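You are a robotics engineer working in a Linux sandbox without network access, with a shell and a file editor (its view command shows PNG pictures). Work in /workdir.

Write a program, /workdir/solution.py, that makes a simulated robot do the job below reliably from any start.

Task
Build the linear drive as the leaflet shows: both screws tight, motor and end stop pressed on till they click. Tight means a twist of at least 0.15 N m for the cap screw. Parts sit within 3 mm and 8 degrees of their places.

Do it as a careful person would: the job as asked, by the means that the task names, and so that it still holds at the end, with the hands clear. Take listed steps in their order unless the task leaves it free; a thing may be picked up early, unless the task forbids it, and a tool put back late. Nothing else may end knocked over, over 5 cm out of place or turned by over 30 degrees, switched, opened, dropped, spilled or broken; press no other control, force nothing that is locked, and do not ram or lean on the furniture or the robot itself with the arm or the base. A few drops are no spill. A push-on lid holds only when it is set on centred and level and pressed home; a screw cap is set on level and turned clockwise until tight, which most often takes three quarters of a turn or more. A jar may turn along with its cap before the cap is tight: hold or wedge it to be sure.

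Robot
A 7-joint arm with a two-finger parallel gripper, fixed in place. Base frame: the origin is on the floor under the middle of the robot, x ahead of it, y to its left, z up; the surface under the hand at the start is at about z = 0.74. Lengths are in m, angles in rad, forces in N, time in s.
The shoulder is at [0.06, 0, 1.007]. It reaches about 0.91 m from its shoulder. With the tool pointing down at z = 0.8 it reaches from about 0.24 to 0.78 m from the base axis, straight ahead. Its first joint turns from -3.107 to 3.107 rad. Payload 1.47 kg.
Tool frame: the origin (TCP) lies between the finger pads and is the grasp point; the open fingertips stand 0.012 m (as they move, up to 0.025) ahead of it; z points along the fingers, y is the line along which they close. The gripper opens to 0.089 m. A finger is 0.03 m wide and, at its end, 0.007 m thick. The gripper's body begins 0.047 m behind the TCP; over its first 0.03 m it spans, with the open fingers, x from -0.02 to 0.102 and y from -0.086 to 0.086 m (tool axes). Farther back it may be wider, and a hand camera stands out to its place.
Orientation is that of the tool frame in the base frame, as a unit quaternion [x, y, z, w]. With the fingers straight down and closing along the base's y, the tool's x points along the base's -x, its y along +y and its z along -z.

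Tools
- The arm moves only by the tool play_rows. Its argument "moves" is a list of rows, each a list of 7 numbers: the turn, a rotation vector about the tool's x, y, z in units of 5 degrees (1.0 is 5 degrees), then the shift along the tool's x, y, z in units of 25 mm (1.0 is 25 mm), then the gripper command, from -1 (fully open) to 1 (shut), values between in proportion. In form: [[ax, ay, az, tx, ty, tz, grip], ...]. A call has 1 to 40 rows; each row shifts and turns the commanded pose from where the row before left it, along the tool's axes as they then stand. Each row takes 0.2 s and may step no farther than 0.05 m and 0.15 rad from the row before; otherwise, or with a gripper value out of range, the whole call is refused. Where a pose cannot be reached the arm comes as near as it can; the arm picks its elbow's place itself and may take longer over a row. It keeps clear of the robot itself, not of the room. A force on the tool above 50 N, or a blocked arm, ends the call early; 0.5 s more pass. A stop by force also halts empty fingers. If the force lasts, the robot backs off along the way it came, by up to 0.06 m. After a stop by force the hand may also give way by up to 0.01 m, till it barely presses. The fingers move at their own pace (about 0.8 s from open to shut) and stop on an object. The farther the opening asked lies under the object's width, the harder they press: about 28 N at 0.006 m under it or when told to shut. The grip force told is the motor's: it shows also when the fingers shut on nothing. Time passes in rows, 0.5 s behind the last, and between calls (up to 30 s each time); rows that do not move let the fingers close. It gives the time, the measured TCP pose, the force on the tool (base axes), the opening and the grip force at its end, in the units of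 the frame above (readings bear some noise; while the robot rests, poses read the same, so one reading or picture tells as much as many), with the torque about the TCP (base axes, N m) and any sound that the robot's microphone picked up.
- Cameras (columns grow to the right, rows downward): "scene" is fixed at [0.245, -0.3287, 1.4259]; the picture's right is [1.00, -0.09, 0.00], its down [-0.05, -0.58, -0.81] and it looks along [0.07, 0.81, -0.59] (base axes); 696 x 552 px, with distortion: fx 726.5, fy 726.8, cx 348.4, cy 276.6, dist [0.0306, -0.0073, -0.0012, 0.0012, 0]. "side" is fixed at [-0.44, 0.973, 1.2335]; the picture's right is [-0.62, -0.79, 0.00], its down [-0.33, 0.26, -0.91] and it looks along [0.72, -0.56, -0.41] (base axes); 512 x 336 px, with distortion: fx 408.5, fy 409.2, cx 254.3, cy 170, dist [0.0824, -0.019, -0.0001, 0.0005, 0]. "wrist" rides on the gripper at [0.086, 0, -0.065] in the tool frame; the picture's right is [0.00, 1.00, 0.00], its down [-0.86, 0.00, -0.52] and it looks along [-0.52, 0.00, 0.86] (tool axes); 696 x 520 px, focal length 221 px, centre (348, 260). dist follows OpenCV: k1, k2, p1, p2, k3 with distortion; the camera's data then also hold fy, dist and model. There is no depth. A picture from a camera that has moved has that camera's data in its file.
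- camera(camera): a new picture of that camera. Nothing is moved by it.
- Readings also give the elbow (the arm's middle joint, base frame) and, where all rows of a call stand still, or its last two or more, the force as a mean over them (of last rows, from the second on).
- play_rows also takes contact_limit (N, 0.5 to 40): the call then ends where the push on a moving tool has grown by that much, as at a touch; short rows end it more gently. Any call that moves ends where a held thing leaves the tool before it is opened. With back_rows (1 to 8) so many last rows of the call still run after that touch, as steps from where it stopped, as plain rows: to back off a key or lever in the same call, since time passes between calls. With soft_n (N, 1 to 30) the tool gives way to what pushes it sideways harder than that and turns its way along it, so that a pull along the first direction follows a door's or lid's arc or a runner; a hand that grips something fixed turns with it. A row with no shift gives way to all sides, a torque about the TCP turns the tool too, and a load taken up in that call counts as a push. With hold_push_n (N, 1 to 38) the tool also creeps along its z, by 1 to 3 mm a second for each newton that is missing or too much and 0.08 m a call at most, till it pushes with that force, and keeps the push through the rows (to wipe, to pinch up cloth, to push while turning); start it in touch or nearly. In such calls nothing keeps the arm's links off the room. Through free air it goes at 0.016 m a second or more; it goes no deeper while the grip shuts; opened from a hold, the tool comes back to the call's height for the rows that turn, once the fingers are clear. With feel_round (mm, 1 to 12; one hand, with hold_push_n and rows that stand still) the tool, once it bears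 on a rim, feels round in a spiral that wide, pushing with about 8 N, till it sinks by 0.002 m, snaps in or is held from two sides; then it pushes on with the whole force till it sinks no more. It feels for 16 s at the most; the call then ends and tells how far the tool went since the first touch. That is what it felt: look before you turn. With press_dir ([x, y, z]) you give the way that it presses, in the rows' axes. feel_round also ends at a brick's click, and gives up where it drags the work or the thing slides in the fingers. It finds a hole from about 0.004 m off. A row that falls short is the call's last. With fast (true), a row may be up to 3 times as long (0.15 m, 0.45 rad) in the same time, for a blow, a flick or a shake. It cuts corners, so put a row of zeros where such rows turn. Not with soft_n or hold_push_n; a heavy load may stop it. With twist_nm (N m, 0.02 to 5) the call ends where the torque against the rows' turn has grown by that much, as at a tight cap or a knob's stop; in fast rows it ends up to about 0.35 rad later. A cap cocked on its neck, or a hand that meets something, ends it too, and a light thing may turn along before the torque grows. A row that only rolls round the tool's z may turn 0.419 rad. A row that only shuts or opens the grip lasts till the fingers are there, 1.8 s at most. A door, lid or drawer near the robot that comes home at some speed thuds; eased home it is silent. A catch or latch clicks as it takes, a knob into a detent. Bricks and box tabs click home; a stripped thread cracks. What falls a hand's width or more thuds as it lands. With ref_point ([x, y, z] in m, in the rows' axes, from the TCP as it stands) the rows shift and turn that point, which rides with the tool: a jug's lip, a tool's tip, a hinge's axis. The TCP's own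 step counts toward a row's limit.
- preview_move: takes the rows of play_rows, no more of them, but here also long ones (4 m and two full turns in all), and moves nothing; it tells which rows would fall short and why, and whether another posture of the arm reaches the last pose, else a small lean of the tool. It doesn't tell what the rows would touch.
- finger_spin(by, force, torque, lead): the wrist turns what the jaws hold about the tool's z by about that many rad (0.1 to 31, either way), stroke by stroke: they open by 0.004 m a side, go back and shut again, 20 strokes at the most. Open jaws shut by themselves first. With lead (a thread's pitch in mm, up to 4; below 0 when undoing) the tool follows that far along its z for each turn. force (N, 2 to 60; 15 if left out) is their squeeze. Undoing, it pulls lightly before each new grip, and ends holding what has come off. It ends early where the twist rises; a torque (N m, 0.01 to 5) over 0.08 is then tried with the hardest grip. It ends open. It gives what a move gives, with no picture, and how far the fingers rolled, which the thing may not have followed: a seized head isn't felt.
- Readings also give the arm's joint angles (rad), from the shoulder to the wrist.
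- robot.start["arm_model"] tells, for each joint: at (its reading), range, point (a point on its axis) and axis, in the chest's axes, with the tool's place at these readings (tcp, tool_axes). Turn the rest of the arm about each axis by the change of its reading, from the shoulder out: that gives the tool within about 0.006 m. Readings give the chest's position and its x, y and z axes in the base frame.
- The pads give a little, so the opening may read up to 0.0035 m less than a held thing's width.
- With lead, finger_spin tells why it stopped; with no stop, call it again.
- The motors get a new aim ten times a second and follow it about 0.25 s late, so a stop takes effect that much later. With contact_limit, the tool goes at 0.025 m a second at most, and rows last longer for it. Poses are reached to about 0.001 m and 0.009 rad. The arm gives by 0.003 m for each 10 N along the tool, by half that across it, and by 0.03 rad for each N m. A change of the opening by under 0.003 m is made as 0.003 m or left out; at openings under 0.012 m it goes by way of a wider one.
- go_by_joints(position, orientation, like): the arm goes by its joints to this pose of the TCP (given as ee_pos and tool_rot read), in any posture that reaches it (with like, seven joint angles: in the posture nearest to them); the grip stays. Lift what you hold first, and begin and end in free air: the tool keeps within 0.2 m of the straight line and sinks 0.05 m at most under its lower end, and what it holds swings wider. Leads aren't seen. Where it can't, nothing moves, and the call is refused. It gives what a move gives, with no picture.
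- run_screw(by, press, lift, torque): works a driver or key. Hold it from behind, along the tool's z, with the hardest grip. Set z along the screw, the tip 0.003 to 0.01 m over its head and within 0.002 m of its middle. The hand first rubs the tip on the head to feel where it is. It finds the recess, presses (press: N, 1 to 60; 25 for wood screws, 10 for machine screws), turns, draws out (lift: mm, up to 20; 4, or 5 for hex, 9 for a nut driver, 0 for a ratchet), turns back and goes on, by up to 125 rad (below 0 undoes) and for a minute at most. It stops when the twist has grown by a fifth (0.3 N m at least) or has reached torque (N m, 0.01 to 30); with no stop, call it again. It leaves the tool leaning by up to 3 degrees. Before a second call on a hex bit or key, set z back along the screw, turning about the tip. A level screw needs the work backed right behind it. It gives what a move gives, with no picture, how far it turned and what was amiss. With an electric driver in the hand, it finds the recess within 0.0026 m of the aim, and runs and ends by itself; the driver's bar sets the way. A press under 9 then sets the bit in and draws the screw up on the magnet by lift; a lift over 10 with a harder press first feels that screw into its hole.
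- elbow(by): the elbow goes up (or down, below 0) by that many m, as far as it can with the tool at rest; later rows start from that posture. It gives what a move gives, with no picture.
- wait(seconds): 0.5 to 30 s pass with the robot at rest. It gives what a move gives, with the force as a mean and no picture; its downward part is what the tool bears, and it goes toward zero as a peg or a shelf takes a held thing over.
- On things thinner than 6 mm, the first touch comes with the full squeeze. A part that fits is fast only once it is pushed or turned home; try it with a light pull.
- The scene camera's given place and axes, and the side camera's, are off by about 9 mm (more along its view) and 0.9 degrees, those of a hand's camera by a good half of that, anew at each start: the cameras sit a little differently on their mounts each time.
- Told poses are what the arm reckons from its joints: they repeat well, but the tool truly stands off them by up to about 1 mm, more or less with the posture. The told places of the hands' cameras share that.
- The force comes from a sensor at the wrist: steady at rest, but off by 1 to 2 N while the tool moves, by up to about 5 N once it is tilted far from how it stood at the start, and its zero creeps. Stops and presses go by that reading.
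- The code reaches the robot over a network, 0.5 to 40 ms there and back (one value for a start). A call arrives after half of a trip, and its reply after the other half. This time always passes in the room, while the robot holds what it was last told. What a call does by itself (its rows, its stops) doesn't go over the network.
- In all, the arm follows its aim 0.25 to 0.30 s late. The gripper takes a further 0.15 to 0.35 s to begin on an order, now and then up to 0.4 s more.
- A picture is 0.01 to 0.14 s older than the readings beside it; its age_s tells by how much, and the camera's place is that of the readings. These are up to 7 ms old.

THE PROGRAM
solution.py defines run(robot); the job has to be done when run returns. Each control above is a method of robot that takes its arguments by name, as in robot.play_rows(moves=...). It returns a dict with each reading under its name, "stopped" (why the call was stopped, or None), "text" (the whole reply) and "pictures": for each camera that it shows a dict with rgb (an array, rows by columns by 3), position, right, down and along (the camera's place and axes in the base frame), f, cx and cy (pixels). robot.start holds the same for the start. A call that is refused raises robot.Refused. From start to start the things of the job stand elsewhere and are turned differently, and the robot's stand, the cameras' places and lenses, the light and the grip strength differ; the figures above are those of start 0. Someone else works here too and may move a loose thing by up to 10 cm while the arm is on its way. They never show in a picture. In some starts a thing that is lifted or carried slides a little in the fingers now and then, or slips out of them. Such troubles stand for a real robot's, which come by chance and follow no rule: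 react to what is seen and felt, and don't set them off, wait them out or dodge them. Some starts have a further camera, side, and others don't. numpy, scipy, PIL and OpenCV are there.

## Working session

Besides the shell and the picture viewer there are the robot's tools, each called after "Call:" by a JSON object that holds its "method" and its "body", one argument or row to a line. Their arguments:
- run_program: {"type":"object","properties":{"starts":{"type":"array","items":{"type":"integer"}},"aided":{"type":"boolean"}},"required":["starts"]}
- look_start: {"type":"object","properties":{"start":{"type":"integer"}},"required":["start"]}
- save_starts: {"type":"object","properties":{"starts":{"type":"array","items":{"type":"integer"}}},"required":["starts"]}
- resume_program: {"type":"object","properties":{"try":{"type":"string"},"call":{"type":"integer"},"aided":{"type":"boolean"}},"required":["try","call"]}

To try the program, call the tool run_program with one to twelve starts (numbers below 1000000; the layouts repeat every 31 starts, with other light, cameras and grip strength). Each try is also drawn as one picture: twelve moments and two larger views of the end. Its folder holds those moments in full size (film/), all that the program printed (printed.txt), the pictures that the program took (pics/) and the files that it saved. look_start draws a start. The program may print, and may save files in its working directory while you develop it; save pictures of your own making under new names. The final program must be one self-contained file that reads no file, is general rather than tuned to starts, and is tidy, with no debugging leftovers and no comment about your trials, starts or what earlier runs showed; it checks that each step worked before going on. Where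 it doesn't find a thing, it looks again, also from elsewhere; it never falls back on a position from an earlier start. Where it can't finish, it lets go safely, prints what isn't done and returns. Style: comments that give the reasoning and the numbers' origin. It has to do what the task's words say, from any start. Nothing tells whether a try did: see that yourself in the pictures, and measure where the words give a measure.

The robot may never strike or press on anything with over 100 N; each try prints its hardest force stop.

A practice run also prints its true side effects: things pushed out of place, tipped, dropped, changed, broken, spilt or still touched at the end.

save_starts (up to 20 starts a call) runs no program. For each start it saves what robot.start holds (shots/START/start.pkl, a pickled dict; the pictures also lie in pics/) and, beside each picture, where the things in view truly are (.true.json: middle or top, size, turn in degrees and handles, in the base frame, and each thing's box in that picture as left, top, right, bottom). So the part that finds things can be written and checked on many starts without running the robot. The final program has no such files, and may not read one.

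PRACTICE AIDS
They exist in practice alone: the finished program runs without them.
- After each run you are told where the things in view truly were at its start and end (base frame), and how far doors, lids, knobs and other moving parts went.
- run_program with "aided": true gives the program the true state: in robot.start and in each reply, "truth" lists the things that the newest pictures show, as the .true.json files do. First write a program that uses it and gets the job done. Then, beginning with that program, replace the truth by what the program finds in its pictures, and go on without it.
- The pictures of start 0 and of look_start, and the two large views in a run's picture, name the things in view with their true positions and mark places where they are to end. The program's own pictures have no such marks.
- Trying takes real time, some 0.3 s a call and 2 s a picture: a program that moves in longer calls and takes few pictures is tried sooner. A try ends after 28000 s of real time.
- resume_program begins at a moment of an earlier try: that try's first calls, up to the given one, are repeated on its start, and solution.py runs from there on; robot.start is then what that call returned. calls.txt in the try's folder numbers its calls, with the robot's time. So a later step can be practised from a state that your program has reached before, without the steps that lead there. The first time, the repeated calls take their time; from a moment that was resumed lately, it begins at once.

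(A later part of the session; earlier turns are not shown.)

```bash
cd /workdir && cat src/g_job.py; cat t67.py; cat xf.py; cat mock.py
```

```text
# ---------------------------------------------------------------- the job

OVER_SPINDLE = (-38, -30, -46)      # leans at which the spindle passes behind the hand
# How each part is held to build it in; a second entry is a second choice.
GRIPS = {
    "black bearing": [grips(35, 6, (0, 12, -12), bite=2)],
    "gear": [grips(33.8, 14, (0, 15, 30, -15), bite=2)],
    "pinion": [grips(19.6, 17, (0, 12, -12), bite=2)],
    "spindle": [grips(16, 142, (0, 15, 30))],
    "cover": [grips(44.6, 5.7, (0,), (-39, 39), x=PINION_AXIS, ahead=26)],
    "screw": [grips(13, 13.8, (0, 15, 30, -15), bite=2)],
    "key": [grips(18, 80, (0,), (0, 180))],
    "orange bearing": [grips(42, 3, OVER_SPINDLE, bite=0.7)],
    "ring": [grips(46, 1.5, OVER_SPINDLE)],
    "far half nut": [grips(30, 3, OVER_SPINDLE, (180,), ahead=9),
                     grips(29, 3, OVER_SPINDLE, (162, 198), ahead=9, dislike=1.5)],
    "near half nut": [grips(30, 3, OVER_SPINDLE, (0,), ahead=20),
                      grips(29, 3, OVER_SPINDLE, (-18, 18), ahead=20, dislike=1.5)],
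    "carriage": [grips(40, 23, OVER_SPINDLE, bite=2)],
    "motor": [grips(37.2, 50, (0, -15, -30, 15))],
    "end stop": [grips(26, 5, (0, 15, 30, -15, -30))],
}
# Plain and big parts are looked for first, so that their colours can't be taken for another part's.
LOOSE = ("cover", "gear", "motor", "ring", "carriage", "pinion", "end stop", "orange bearing", "black bearing",
         "half nut", "half nut", "screw", "screw")
SPINDLE_TOP, DOWEL_TOP = 192, 55                    # mm over the bench
STROKE = 306 * DEG                                  # five flats of the key and its play; the wrist has 350 degrees
TORQUE = 0.3                                        # N m: twice what the task calls tight


class Job(Work):
    """The steps of the leaflet. Seats are in the housing's frame: x toward the pinion, z from the bench."""

    def seat(self, x, y, z, entry, yaws=YAWS, sag=0, **how):
        rise = (SPINDLE_TOP + 8 if how.get("threaded") else DOWEL_TOP + 12) - z + sag
        return Seat(self.housing, upright(np.array([x, y, z]) * MM, np.array(yaws) * DEG), entry, rise, **how)

    def build_in(self, name, *place, **how):
        return self.install(name, self.seat(*place, **how), GRIPS[name])

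    # -- finding everything

    def find_housing(self):
        """The housing and a shot from over it. The leaflet can look much like it, so two shots have to agree."""
        pictures, shoulder = self.robot.start["pictures"], self.arm.pivots[0]
        bearing = self.arm.bearing(self.arm.pose[:3, 3])
        sweep = (shoulder + 0.42 * heading(bearing + turn) for turn in itertools.cycle((0, 0.6, -0.6, 1.2, -1.2)))

        def matches(shots):
            return Search("housing in its nest", shots, [], shoulder, 0.8).roughly() if shots else []

        first = (matches([self.shoot(pictures["wrist"])])
                 + matches([Shot(pictures["scene"], camera_pose(pictures["scene"]), np.eye(4))]))
        place = max((guess.middle for _, guess in first), default=None,
                    key=lambda place: sum(score ** 2 for score, other in first if norm(other.middle - place) < 0.04))
        for _ in range(10):
            place = next(sweep) if place is None else place
            shots = self.high_view(place, 0, 25)
            found = next((guess for score, guess in matches(shots) if score > 0.9), None)
            if found and norm(found.middle - place) < 0.07:
                return Thing("housing", found.pose), shots
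            place = found and found.middle
        raise Stuck("the housing is nowhere to be seen")

    def survey(self):
        self.arm.grip(0)
        housing, shots = self.find_housing()
        self.housing = self.guide = housing
        shots += self.look_round()
        self.mount = calibrate(housing, shots, [], 0.016)
        self.top = bench_top(shots, housing.middle)
        self.built = [self.add(housing, True)]
        self.add(Thing("nest", housing.pose), True)
        facing = [upright((0, 0, 0), yaw_of(housing.pose) + turn * DEG) for turn in range(-30, 31, 6)]
        behind = apply(housing.pose, (0, 0.3, 0))
        for score, leaflet in Search("leaflet", shots, self.things, behind, 0.3).roughly(facing)[:1]:
            if score > 0.7:
                self.add(leaflet, True)
        for name in ("key", "spindle"):
            stand, _, floor, _ = SOCKETS[name]
            stand = self.add(self.locate(stand, shots), True)
            self.add(Thing(name, shifted(stand.pose, UP * floor * MM)))
        self.floor = TABLE + 0.06                   # about as high as the motor, till all parts are known
        for name in LOOSE:
            self.add(self.locate(name, shots))
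        self.floor = TABLE
        # Near and slanted shots tell a shift of the camera from a turn of it.
        close = self.views(apply(housing.pose, (0, 0, 0.046)), 0.15, 6, (5, 35, -25))
        self.mount = calibrate(housing, close + shots, self.others(housing), 3 * MM)
        for thing in self.others(housing):
            if thing.name in LOOSE or "stand" in thing.name:
                settle(thing, close + shots, self.others(thing), 2 * MM)

    def locate(self, name, shots):
        centre = self.housing.middle
        return self.find(name, [lambda: self.seek(name, shots, centre, 0.6, (0, 80) if name == "screw" else (0,)),
                                lambda: self.seek(name, self.look_round(0.06), centre, 0.8),
                                lambda: self.seek(name, self.views(centre, 0.24, 4), centre, 0.25)])

    # -- the steps

    def gears(self):
        gear = self.build_in("gear", SPINDLE_AXIS, 0, 22, 3)
        self.measure_gear(gear, 2)
        # A gap of the pinion must meet the gear's nearest tooth; the gear has twice as many.
        local = inv(self.housing.pose) @ gear.pose
        tooth = wrap(yaw_of(local), np.pi / 14) + local[1, 3] / 0.035
        self.build_in("pinion", PINION_AXIS, 0, 22, 12, (np.arange(14) + 0.5) * 360 / 14 - 2 * tooth / DEG, twist=5)

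    def measure_gear(self, gear, count):
        """The gear lies loose in its pocket till the spindle is in."""
        shots = self.views(gear.middle, 0.14, count, (20, 5), skip=[gear])
        self.align(shots)
        settle(gear, shots, self.others(gear), 3 * MM)
        return shots

    def spindle(self):
        gear = self.the("gear")
        shots = self.measure_gear(gear, 3)
        hub = Thing("gear hub", gear.pose)
        settle(hub, shots, self.others(gear), MM, spin=True)
        flats = yaw_of(inv(self.housing.pose) @ hub.pose) / DEG + np.arange(0, 360, 60)
        self.build_in("spindle", SPINDLE_AXIS, 0, 12, 33, flats, SAG, twist=4.2, push=3, slack=7.5)
        self.measure_spindle()

    def measure_spindle(self):
        """Till the upper bearing is in, the spindle leans by a degree or so about its foot."""
        spindle = self.the("spindle")
        shots = self.views(apply(spindle.pose, (0, 0, 0.15)), 0.2, 2, (5, 20), skip=[spindle])
        self.align(shots)
        foot = spindle.pose[:3, 3]
        seen = Thing("spindle", pose(foot, np.cross(UP, self.lean)))
        fit(seen, shots, self.others(spindle), 4 * MM, free=(1, 1, 0, 1, 1, 0))
        self.lean = unit(apply(seen.pose, (0, 0, 0.18)) - foot) * [1, 1, 0]

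    def cover(self):
        self.guide = self.build_in("cover", 0, 0, 46.7, 8, [0], twist=0.6, threaded=True)

    def screws(self):
        loose = [thing for thing in self.built if thing.name == "screw"]

        def tighten_all():
            hold = self.hold
            while loose:
                self.tighten(loose[0], hold)
                loose.pop(0)

        self.install("key", self.resting_places(self.the("key"))[0], GRIPS["key"], tighten_all)
        self.measure_spindle()

    def tighten(self, screw, hold):
        """Run a screw down with the held key, in strokes of the wrist. It goes down by 7 mm, 1.25 mm for each turn.

        A key that rests on the head drags a loose screw along, and drops 4.5 mm into it when the flats meet. The
        push is light: rubbing it about, as run_screw does, would swing this long key in the fingers.
        """
        arm, home = self.arm, self.housing.pose[2, 3] + 0.060
        head = apply(screw.pose, (0, 0, 0.021))
        start = tool_pose((0, 0, 0), arm.bearing(head) + STROKE / 2)

        def tip():
            return apply(arm.pose, self.hold[:3, 3])

        def over(place):
            return shifted(start, place - apply(start, self.hold[:3, 3]))

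        def roll(angle, rows, **options):
            return arm.play([[0, 0, angle / rows / (5 * DEG), 0, 0, 0]] * rows + [np.zeros(6)],
                            ref_point=self.hold[:3, 3].tolist(), **options)

        def turn(angle, rows):
            return "torque" in (roll(angle, rows, hold_push_n=5, twist_nm=TORQUE) or "")

        self.travel(over(head + UP * 0.032), self.rate(over(head)[None], arm.width, 0.03)[1][0])
        self.hints = [shifted(arm.pose @ self.hold, -UP * 0.035)]
        self.align([self.check_hold()])
        head = aim = apply(screw.pose, (0, 0, 0.021))
        last, misses = np.inf, 0
        for _ in range(20):                         # seven strokes do it if the key is in for all of them
            if norm((self.hold - hold)[:3, 3]) > 6 * MM or misses > 7:          # its stand will set it straight again
                break
            self.expect(arm.home_in(over(aim + UP * 3 * MM + NUDGES[misses]), self.hold[:3, 3], contact_limit=8))
            arm.rise(-0.02, 2 * MM, contact_limit=3)
            touched = tip()
            # Near home it turns slowly, as a stop takes effect late. The hand then springs back: try the twist again.
            stopped = turn(STROKE, 27 if min(last, touched[2]) < home + 1.5 * MM else 13) and turn(0.36, 12)
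            ended = tip()
            roll(-3 * DEG, 1)                       # the key sticks as long as it bears on the flats
            arm.rise(head[2] + 3 * MM - ended[2], 4 * MM)
            self.check_hold()
            if stopped and ended[2] < home - MM and norm((ended - head)[:2]) < 4 * MM:
                screw.pose = shifted(screw.pose, UP * (home - head[2]))
                return
            misses, last = misses + (ended[2] > last - 0.3 * MM), ended[2]
            if touched[2] - 3 * MM > last > home - 6.5 * MM and norm((ended - head)[:2]) < 3 * MM:     # it dropped in
                aim, misses = np.r_[ended[:2], head[2]], 0
            roll(wrap(-yaw_of(inv(start) @ arm.pose) + STROKE / 2) - STROKE / 2, 14)
        raise Trouble("the key has slid in the fingers or misses the screw, which is not tight")

    def orange_bearing(self):
        """It is set on lightly, as a hard touch on the spindle's shoulder would cock it, and let go before the pads
        meet the cover. It may then stay on the cover's rim, 5 mm high: the fingertips rub it round till it sinks."""
        arm = self.arm
        bearing = self.build_in("orange bearing", SPINDLE_AXIS, 0, 56, 17, short=3, push=3, threaded=True, slack=7)
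        _, tools, dislike = grips(32, 12, OVER_SPINDLE, ahead=0)
        spiral = np.diff(heading(np.arange(37) * np.pi / 6) * np.linspace(0, 3 * MM, 37)[:, None], axis=0)
        pushes = itertools.count(9, 4)

        def press():
            home = self.hover(bearing.pose @ tools, 0.032, 0.135, [bearing], dislike)
            arm.line(shifted(home, UP * 0.012), 5 * MM, contact_limit=4)
            arm.line(shifted(home, -UP * 3 * MM), MM, contact_limit=6)
            if 2 * MM < (arm.pose - home)[2, 3] < 0.012:
                arm.bear_down(next(pushes), spiral)
            high = (arm.pose - home)[2, 3]
            arm.rise(0.135, 5 * MM, contact_limit=8)
            if abs(high) > 2 * MM:
                raise Trouble("the orange bearing is not home")
            return True

        self.persist(press, 4)
        self.lean = np.zeros(3)

    def half_nuts(self):
        """Each is set on the ring a little off the thread, where the fingers have room; then both are squeezed on."""
        sides, nuts = {90: (4, "far half nut"), -90: (-2, "near half nut")}, {}

        def seat(yaw, off):
            return self.seat(SPINDLE_AXIS, off, 78, 2, [yaw], threaded=True, play=10)

        def attempt():
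            for yaw, (off, grip) in sides.items():
                if yaw not in nuts:
                    nuts[yaw] = self.install("half nut", seat(yaw, off), GRIPS[grip])
            shut, shots = self.squeeze(list(nuts.values()))
            for yaw, nut in list(nuts.items()):
                if shut:
                    nut.pose = seat(yaw, 0).goals[0]
                elif not self.inspect(nut, seat(yaw, sides[yaw][0]), shots):
                    nut.fixed = False
                    self.built.remove(nuts.pop(yaw))
            return shut

        self.persist(attempt, 4)

    def squeeze(self, nuts):
        """Close the fingers round both half nuts; tells whether these then measure their 30 mm, and gives shots."""
        arm, centre = self.arm, self.seat(SPINDLE_AXIS, 0, 78, 2, [0]).goals[0]
        tools = centre @ grips(30, 2, OVER_SPINDLE, (0, 180, 15, -15, 165, 195)).tools
        tool, shut = self.hover(tools, 0.052, 0.12, nuts, np.repeat([0, 1], [6, 12])), False
        if not arm.line(tool, 5 * MM, contact_limit=4):
            for allowed in (3 * DEG, 4.5 * DEG, 6 * DEG):       # they may turn as they close; the task allows 8
                for opening in (0.038, 0.032, 0.024):
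                    arm.grip(opening)
                shut = 0.027 < arm.width < 0.031
                turn = np.clip(seam(self.shoot(), centre), -0.2, 0.2) if shut else 0
                if abs(turn) > allowed:
                    arm.line(centre @ upright((0, 0, 0), -turn) @ inv(centre) @ arm.pose, contact_limit=12)
                arm.grip(0.04)
                if abs(turn) <= allowed or arm.line(tool, contact_limit=4):
                    break
        shots = [self.shoot()]
        arm.rise(0.12, 5 * MM, contact_limit=8)
        return shut, shots + [self.shoot()]

    def press_on(self, name, seat, force):
        """Set a part on and press it till its catch is heard: in the fingers, and if they slide, with their tips."""
        arm = self.arm

        def press(force):
            for push in (force, force + 6):
                if "snap" not in arm.heard:
                    arm.bear_down(push, np.zeros((15, 3)))
            arm.bear_down(1, np.zeros((10, 3)))
            return "snap" in arm.heard

        def with_tips():
            top = apply(part.pose, (0, 0, part.shape.high[2])) + UP * seat.short
            self.hover(tool_pose(top + UP * (fingertip(0) + 2 * MM), YAWS * DEG), MM, 0.015, [part])
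            arm.rise(-0.019 - seat.short, 2 * MM, contact_limit=4)
            clicked = press(30)
            arm.rise(0.04)
            if not clicked:
                raise Trouble(f"the {name} has not clicked")
            return True

        arm.heard = ""
        part = self.install(name, seat, GRIPS[name], finish=lambda: press(force))
        if "snap" not in arm.heard:
            self.persist(with_tips, 3)
        return part

    def end_stop(self):
        """The arm gives outward as it presses, which can leave the spindle leaning by its play: it is set straight."""
        arm = self.arm
        stop = self.press_on("end stop", self.seat(SPINDLE_AXIS, 0, 179, 13, short=10, threaded=True), 20)
        _, tools, dislike = GRIPS["end stop"][0]

        def straighten():
            seen, shots = Thing(stop.name, stop.pose), self.views(stop.middle, 0.12, 2, (5, 20), skip=[stop])
            self.align(shots)
            settle(seen, shots, self.others(stop))
            off = seen.middle - stop.middle
            if norm(off) > next(allowed):
                tool = self.hover(seen.pose @ tools, 0.036, 0.025, [stop], dislike)
                self.expect(arm.line(tool, 5 * MM, contact_limit=4))
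                arm.grip(0)
                arm.home_in(shifted(tool, -off), contact_limit=6)
                arm.grip(0.036)
                arm.rise(0.05, 5 * MM, contact_limit=8)
                return False
            return True

        allowed = itertools.count(1.5 * MM, 0.5 * MM)           # the task allows 3 mm
        self.persist(straighten, 4)

    def steps(self):
        on_spindle = functools.partial(self.build_in, threaded=True)
        return {
            "finding the parts": self.survey,
            "the black bearing": lambda: self.build_in("black bearing", SPINDLE_AXIS, 0, 11, 5),
            "the gears": self.gears,
            "the spindle": self.spindle,
            "the cover": self.cover,
            "setting in the screws": lambda: [self.build_in("screw", *hole, 46, 6) for hole in SCREW_HOLES],
            "tightening the screws": self.screws,
            "the orange bearing": self.orange_bearing,
            "the ring": lambda: on_spindle("ring", SPINDLE_AXIS, 0, 68, 5, push=10),
            "the half nuts": self.half_nuts,
            "the carriage": lambda: on_spindle("carriage", SPINDLE_AXIS, 0, 78, 26, (0, 180), slack=5.5),
            "the motor": lambda: self.press_on(
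                "motor", self.seat(PINION_AXIS, 0, 37, 15, sag=SAG, short=1, slack=3.3), 25),
            "the end stop": self.end_stop,
        }

    def give_up(self):
        """Set down what the hand holds, if need be just where it is, and draw the hand up."""
            if self.arm.laden:
                self.put_aside()
        with contextlib.suppress(Trouble):
            if self.arm.laden:
                self.arm.rise(TABLE - SAG * MM - self.lowest(self.arm.pose), 8 * MM, contact_limit=4)
        if self.held:
            self.let_go()
        self.arm.rise(max(1.0 - self.arm.pose[2, 3], 0.0), 0.01, contact_limit=10)


def run(robot):
    job = Job(robot)
    steps = job.steps()
    for name, step in list(steps.items()):
        try:
            step()
        except Exception as reason:                 # whatever it is, the hand must let go safely
            print(f"Stopped: {reason}. Not done: {', '.join(steps)}.")
            job.give_up()
            return
        del steps[name]
    print("The linear drive is built.")
from vz import *
import sys,re,glob
ev=[];ims=[]
for f in sorted(glob.glob('runs/03[89]*/log.txt')+glob.glob('runs/040*/log.txt')):
    for l in open(f):
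        m=re.match(r'\s*(\d+) \d+s found half nut \[(.*?)\].*tilt (\d+)/(\d+)',l)
        if m and m.group(4) in('0','180'): ev.append((f.split('/')[1],int(m.group(1)),np.array(m.group(2).split(),float),m.group(3),m.group(4)))
for d,n,c,got,tr in ev:
    S=run_shots(d,n-22,n)[-3:];TT=all_truth(S);t=min([t for t in TT if t.name=='half nut'],key=lambda t:norm(np.array(t.t['centre'])-c))
    O=[o for o in TT if o is not t and o.t['tilt']<5];se=Search('half nut',S,O,c,.015)
    r=[]
    P=t.pose
    if tr=='180': 
        g=se.closely(t.pose)[1];P=g.pose if g.pose[2,2]<0 else g.pose@g.shape.flip
    for W in (P,P@t.shape.flip):
        x=Thing('half nut',W);a=fit(x,S,O,free=(1,1,1,0,0,1));r.append('%.3f (share %.2f n %d z %.1f)'%(se.judge(x,*a)[0],*a,x.middle[2]*1e3))
    print(d,n,got,tr,'right',r[0],'wrong',r[1],flush=True)
    if len(ims)<5 and ('237' in d or '246' in d): ims.append(np.hstack([overlay(s,[Thing('half nut',P)],O,size=300,dots=False) for s in S]))
cv2.imwrite('v/a.png',np.vstack(ims))
# ---- forced branches (dev only)
_S=int(_os.getcwd().split('start')[1].split('_')[0]) if 'runs' in _os.getcwd() else -1
def _lay_nut(s):
    t=[x for x in s.things if x.name=='half nut'][_S%2]
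    for seat in s.resting_places(t):
        places=upright((0,0,0),YAWS*DEG)@pose((0,0,.008))@pose(turn=(0,-np.pi/2,0))@pose((0,0,-.013))
        seat2=Seat(seat.base,places,20,slack=1.5)
        way=s.plan(t,[PINCHES['half nut'][0].grips(t,seat2.goals[0])],seat2)
        if way:
            log('   FORCED lay half nut');s.fetch(t,way,seat2);s.place(way,seat2);s.strayed.append(t);return True
    log('   FORCED lay: no plan');return True
if _S in (205,212,191):
    _hn=Job.half_nuts
    def _hn2(s):
        s.persist(lambda:_lay_nut(s));_hn(s)
    Job.half_nuts=_hn2
# kinematic smoke test of the whole flow on true layouts (no pictures, no contacts)
from vz import *
import sol,sys,time,traceback
class Fake:
    class Refused(Exception): pass
    def __init__(s,n): s.start=st.start(n)
class MArm(Arm):
    n=0
    def _go(s,T):
        j,c=s.solve(T[None],s.joints);s.joints=j[0];s.pose=T;s.n+=1
        if not np.isfinite(c[0]): s.bad=getattr(s,'bad',0)+1
    def play(s,rows,**o): s.heard+='snap ' if 'hold_push_n' in o else ''
    def line(s,T,step=0,**o): s._go(shifted(T,UP*.003) if o.get('contact_limit')==6 and step==MM else T)
    def jump(s,j): s.joints=j;s.pose=s.chain(j[None])[0][0];s.n+=1
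    def grip(s,o): s.opening=o;s.width=max(o,s.next if o<.03 else 0)
    next=0
class L:
    def __init__(s,*a): pass
    def follow(s,h,shot): return h
class Sh: 
    def __init__(s,c): s.camera=c
class MJob(Job):
    def shoot(s,p=None): return Sh(s.arm.pose@s.mount)
    def pick(s,t,way):
        s.out.append('%s%s:%.1f'%('>' if s.sh else '',t.name[:4],way.cost));s.arm.next=way.width;Job.pick(s,t,way);s.arm.next=0
    def look_again(s,t):
        s.strayed.remove(t)
        if t.name in SQUAT and .1<tilt_of(t.pose)<.7: t.pose=upright([*t.middle[:2],TABLE])
        t.checked=True
    def inspect(s,*a): return True
    def tighten(s,screw,h): pass
    sh=0
    def shift(s,t,*a):
        s.sh+=1
        try: Job.shift(s,t,*a)
        finally: s.sh-=1
    def squeeze(s,n):
        s.arm.next=.029;r=Job.squeeze(s,n);s.arm.next=0;return r
    def insert(s,seat,place): s.arm.line(shifted(seat.goals[place],UP*seat.short)@inv(s.hold))
    def measure_spindle(s): pass
sol.fit=lambda *a,**k:(1,200);sol.settle=lambda *a,**k:1;sol.Likeness=L;sol.seam=lambda *a:0
SCR=pickle.load(open('scr.pkl','rb'));LEAF=pickle.load(open('leaf.pkl','rb'))
for k,p in LEAF.items():
    if p[0,0]<0: LEAF[k]=p@pose((0,.153,0),(0,0,np.pi))
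def world(n):
    j=MJob(Fake(n));j.arm=MArm(j.robot);j.out=[];T=st.truth(n);TT=true_things(T);H=true_H(TT);j.floor=TABLE
    j.housing=j.guide=j.add(Thing('housing',H),True);j.add(Thing('nest',H),True);j.built=[j.housing]
    for nm,p in (('spindle stand',(.16,.06,0)),('spindle',(.16,.06,.005)),('key stand',(.255,-.035,0)),('key',(.255,-.035,.004))): j.add(Thing(nm,H@pose(p)),'stand' in nm)
    j.add(Thing('leaflet',H@LEAF[n]),True)
    for t in TT:
        if t.name in LOOSE and not any(o.name==t.name and norm(o.middle-t.middle)<.005 for o in j.things):
            if t.t['tilt']>30:
                t.pose=pose(t.t['centre'])@upright((0,0,0),np.radians(t.t['yaw']))@pose(turn=(0,np.radians(t.t['tilt']),0))@pose(-t.shape.middle);t.pose=shifted(t.pose,UP*(TABLE-t.bottom))
            if t.t['tilt']>30 and n in SCR: t.pose=SCR[n]
            j.add(t)
    for name in LOOSE:
        if sum(t.name==name for t in j.things)<LOOSE.count(name): j.out.append('(no %s)'%name);j.add(Thing(name,H@pose((-.05-.06*len(j.out),-.2,0))))
    j.top=ConvexHull(apply(H,grid([-.64,.64],[-.26,.44],[0]))[:,:2])
    return j
if __name__=='__main__':
  for n in eval(sys.argv[1]):
    j=world(n);t0=time.time();sol.print=lambda *a:j.out.append('['+a[0][14:]+']')
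    try:
        for name,step in list(j.steps().items())[1:]: step()
    except (Stuck,Trouble) as e: j.out.append('STUCK '+name+str(e))
    except Exception: j.out.append(traceback.format_exc())
    print(n,*[o for o in dict.fromkeys(j.out) if not(o[-4]==':' and o[0]!='>' and float(o[-3:])<2)],'| %.0fs'%(time.time()-t0),getattr(j.arm,'bad',''),flush=True)
def why(j,tools,opening,skip=(),rise=.05):
    q,c=j.arm.solve(tools);pts,berth=j.outline(opening)
    for T,qq,cc in zip(tools,q,c):
        o=[]
        for t in j.others(*skip):
            r=min((distance([t],apply(shifted(T,UP*h),pts),.02)-berth).min() for h in np.linspace(0,rise,3))
            if r<.002: o.append('%s %.0f'%(t.name,r*1e3))
        print('  yaw %4.0f tilt %3.0f ik %.1f floor %.1f'%(yaw_of(inv(j.housing.pose)@T)/DEG,180-tilt_of(T)/DEG,cc,1e3*(apply(T,pts)[:,2]-berth-TABLE).min()),o,'rate %.1f'%j.rate(T[None],opening,rise,skip)[0][0])
def plot(j,f='v/m.png'):
    im=np.full((560,1000,3),230,np.uint8);px=lambda p:np.int32(apply(inv(j.housing.pose),p)[...,:2]*[1000,-1000]+[500,300])
    for t in j.things:
        for h in t.shape.hulls: cv2.polylines(im,[cv2.convexHull(px(apply(t.pose,h)))],True,(0,0,0),1,cv2.LINE_AA)
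        cv2.putText(im,t.name[:6],tuple(map(int,px(t.middle))),0,.4,(0,0,255),1)
    for r in (.3,.5,.7): cv2.circle(im,tuple(map(int,px(j.arm.pivots[0]))),int(r*1000),(200,150,0),1)
    return im
def from_state(f):
    s=pickle.load(open(f,'rb'));n=int(f.split('start')[1].split('/')[0])%31;j=MJob(Fake(n));j.arm=MArm(j.robot);j.out=[];j.things=[]
    for nm,p,fx,c in s['things']: j.add(Thing(nm,p),fx).checked=c
    j.housing,j.guide=j.things[s['housing']],j.things[s['guide']];j.built=[j.things[i] for i in s['built']];j.__dict__.update(s['plain']);j.arm.note(s['last']);return j
```

```bash
cd /workdir && grep -n "flip" src/*.py && sed -n 1,80p src/c_shapes.py && cat vz.py | head -70
```

```text
src/c_shapes.py:74:        self.flip = pose(2 * self.middle[2] * UP, (np.pi, 0, 0))
src/d_vision.py:470:            for thing in Thing(self.name, where), Thing(self.name, where @ shape.flip):
src/d_vision.py:472:        twin = Thing(self.name, max(found, key=lambda match: match[0])[2].pose @ shape.flip)
src/d_vision.py:476:            thing.pose = thing.pose @ shape.flip


# ---------------------------------------------------------------- shapes, in mm, measured on the parts

class Solid:
    """A prism between two heights; flat is the signed distance to its outline, blunt the radius of its rims.

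    With no paint it is a hole.
    """

    def __init__(self, flat, low, high, paint, x=0, y=0, z=0, turn=(0, 0, 0), blunt=0):
        self.flat, self.low, self.high, self.paint, self.blunt = flat, low, high, paint, blunt
        self.frame, self.ends = pose((x, y, z), turn), (low, high)
        rays, reach = heading(np.linspace(0, 2 * np.pi, 1441))[:, :2], np.zeros(1441)
        for step in 256 * 0.5 ** np.arange(17):
            reach += step * (flat(*(rays.T * (reach + step))) < 0)
        self.outline = rays * reach[:, None]
        self.arc = np.r_[0, np.cumsum(norm(np.diff(self.outline, axis=0), axis=1))]

    def distance(self, points):
        x, y, z = ((points - self.frame[:3, 3]) @ self.frame[:3, :3]).T
        side, end = self.flat(x, y) + self.blunt, np.maximum(self.ends[0] - z, z - self.ends[1]) + self.blunt
        return np.hypot(np.maximum(side, 0), np.maximum(end, 0)) + np.minimum(np.maximum(side, end), 0) - self.blunt

    def hull(self):
        corners = self.outline[np.argmax(self.outline @ heading(np.arange(16) * np.pi / 8)[:, :2].T, 0)]
        return apply(self.frame, np.c_[np.tile(corners, (2, 1)), np.repeat([self.low, self.high], 16)])

    def ring(self, height, gap):
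        """Points round the outline at one height, about gap apart, and the outline's direction there."""
        count = max(int(self.arc[-1] / gap), 12)
        along = (np.arange(count) + 0.5) / count * self.arc[-1]
        ahead, behind = (apply(self.frame, np.c_[np.interp(s, self.arc, self.outline[:, 0]),
                                                 np.interp(s, self.arc, self.outline[:, 1]), np.full(count, height)])
                         for s in (along + 0.05, along - 0.05))
        return (ahead + behind) / 2, unit(ahead - behind)


def rod(radius, *rest, **place):
    return Solid(lambda x, y: np.hypot(x, y) - radius, *rest, **place)


def slab(half_x, half_y, *rest, corner=0.0, **place):
    def flat(x, y):
        x, y = abs(x) - half_x + corner, abs(y) - half_y + corner
        return np.hypot(np.maximum(x, 0), np.maximum(y, 0)) + np.minimum(np.maximum(x, y), 0) - corner
    return Solid(flat, *rest, **place)


def half_rod(radius, *rest):
    return Solid(lambda x, y: np.maximum(np.hypot(x + 7, y) - radius, -x - 7), *rest, x=7)


def hexagon(half_width, *rest):
    return Solid(lambda x, y: np.hypot(x, y) * np.cos(wrap(np.arctan2(y, x), np.pi / 3)) - half_width, *rest)


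def toothed(teeth, *rest):
    """A gear of module 2.5 with a tooth on its x axis: the tips stand a module above the pitch circle."""
    def flat(x, y):
        off = abs(wrap(np.arctan2(y, x) * teeth)) / np.pi
        return np.hypot(x, y) - 1.25 * teeth - np.clip((0.4 - off) * 10, -3.1, 2.3)
    return Solid(flat, *rest)


class Shape:
    """Solids added and cut in their order. It looks the same when turned by period about its z (0: by any angle)."""

    def __init__(self, *solids, period=0.0):
        self.solids, self.period = solids, period
        self.hulls, self.paints = zip(*[(solid.hull() * MM, solid.paint) for solid in solids if solid.paint])
        self.low, self.high = np.vstack(self.hulls).min(0), np.vstack(self.hulls).max(0)
        self.middle, (_, self.width, self.size) = (self.low + self.high) / 2, np.sort(self.high - self.low)
        self.flip = pose(2 * self.middle[2] * UP, (np.pi, 0, 0))
        self.gap = np.sqrt(self.size / MM) / 3                  # some hundred edge points, whatever the size
        for hole in (solid for solid in solids if not solid.paint):     # its open ends go on, else they seem lidded
            beyond = [self.distance(hole.ring(z, 5)[0] * MM).min() for z in (hole.low - 0.5, hole.high + 0.5)]
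            hole.ends = np.where(np.array(beyond) > 0, (-999, 999), (hole.low, hole.high))

    def distance(self, points):
import numpy as np,cv2,pickle,rec,mont,st
from sol import *
np.set_printoptions(precision=3,suppress=True,linewidth=200)
MOUNT = pose((0.086, 0, -0.065), turn_of(np.array([[0, -0.8557, -0.5174], [1, 0, 0], [0, -0.5174, 0.8557]])))
NAMES={'small black ball bearing':'black bearing','white gear wheel':'gear','brass pinion':'pinion','short threaded spindle':'spindle','blue housing cover':'cover','large orange ball bearing':'orange bearing','red buffer ring':'ring','bronze half nut':'half nut','green nut carriage':'carriage','cap screw':'screw','yellow end stop':'end stop','black motor':'motor','gear housing':'housing','tee handled hex key':'key'}
def true_things(T):
    out=[]
    for t in T:
        n=NAMES.get(t['name'])
        if not n: continue
        p=upright([*t['centre'][:2],t['foot_top_z'][0]],np.radians(t['yaw']))
        if n=='housing': p=p@pose([0,0,-.005])
        if n=='half nut': p=p@pose([-.0075,0,0])
        out.append(Thing(n,p));out[-1].t=t
    return out
def mkshot(p,rd,mount=MOUNT):
    R=np.c_[p['right'],p['down'],p['along']]@MOUNT[:3,:3].T
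    c=pose(rd['ee_pos'],turn_of(R))
    return Shot(p,c,mount,[Thing('hand',c,hand_shape(round(rd['gripper_width']*1000)))])
def survey(s,mount=MOUNT,tag=None,run='021'): return [mkshot(rec.pic(l),l['last'],mount) for l in rec.shots(f'{run}_start{s}',tag)]
def oldmount(s):
    c=np.load(f'cal{s}.npy');return pose([.0862,0,-.0644],turn_of(MOUNT))@pose(c[:3],c[3:])
def geoshots(mount): 
    out=[]
    for l in pickle.load(open('geo.pkl','rb')): s=mkshot(l['pic'],l['rd'],mount);s.tag=l['tag'];out.append(s)
    return out
def overlay(shot,things,others=(),focus=None,size=400,half=None,dots=True):
    f=focus or things[0]
    c=shot.project(f.middle);h=half or np.abs(shot.project(apply(f.pose,np.vstack(f.shape.hulls)))-c).max()*1.2+3
    k=size/(2*h);A=np.array([[k,0,size/2-k*c[0]],[0,k,size/2-k*c[1]]])
    im=cv2.warpAffine(np.uint8(np.clip(255*(shot.image[...,::-1]/255)**.7,0,255)),A,(size,size),flags=cv2.INTER_CUBIC)
    if dots:
      for t in things:
        e=Edges(shot,t,[o for o in list(others)+list(things) if o is not t])
        for u in e.lay(t.pose)[0]@A[:,:2].T+A[:,2]: cv2.circle(im,(round(u[0]*4),round(u[1]*4)),4,(255,0,255),-1,cv2.LINE_AA,2)
    return im
def best(shots,t,n,others=()):
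    sc=[]
    for s in shots:
        e=Edges(s,t,others);p=s.project(t.middle)
        sc.append(len(e.points)/max(norm(s.camera[:3,3]-t.middle),.12)**1.5*(((p>25)&(p<s.bounds-25)).all()))
    return [shots[i] for i in np.argsort(sc)[::-1][:n]]
def fixed(p):
    return Shot(p,pose(p['position'],turn_of(np.c_[p['right'],p['down'],p['along']])),np.eye(4))
def true_H(TT):
    for n,off in (('housing',(0,0,0)),('spindle',(.16,.06,.005)),('key',(.255,-.035,.004))):
        for t in TT:
            if t.name==n: return t.pose@pose(-np.array(off))
pal=np.array([(120,160,120),(70,100,70),(255,255,255),(130,130,130),(0,0,0),(30,50,30),(255,0,0),(255,150,100),(0,255,0),(0,0,255),(0,128,255),(0,255,255),(0,110,160),(0,70,100),(255,0,255),(200,150,200)],np.uint8)
import json,glob
def run_start(d):
    L=rec.load(d);s=dict(L[0]['out']);s['pictures']={}
    for f in glob.glob(f'/workdir/runs/{d}/pics/000_*.json'):
        p=json.load(open(f));p['rgb']=cv2.imread(f[:-4]+'png')[...,::-1].copy();s['pictures'][f.split('_')[-1][:-5]]=p
    return s,L
def run_shots(d,a=0,b=10**6,mount=None):
    """shots of a run between calls a and b, with truth"""
    s,L=run_start(d);T=pose(s['ee_pos'],Rotation.from_quat(s['tool_rot']).as_rotvec());told=inv(T)@camera_pose(s['pictures']['wrist']);out=[]
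    if mount is None:
        mount=told
        for l in open(f'/workdir/runs/{d}/log.txt'):
            if 'mount [' in l:
                v=np.array(l.split('mount')[1].replace('[',' ').replace(']',' ').split(),float);mount=told@pose(v[:3]*MM,v[3:]*DEG)
    for l in L:
        if l['name']=='camera' and a<=l['n']<=b:
            p=rec.pic(l);c=pose(l['last']['ee_pos'],turn_of(camera_pose(p)@inv(told)))
            sh=Shot(p,c,mount,[Thing('hand',c,hand_shape(round(l['last']['gripper_width']*1000)))]);sh.n=l['n'];sh.truth=l['out'].get('truth') or [];out.append(sh)
    return out
def all_truth(shots): return true_things(list({(t['name'],tuple(t['centre'])):t for s in shots for t in s.truth}.values()))
def labelled(shot,t,size=200,half=45):
```

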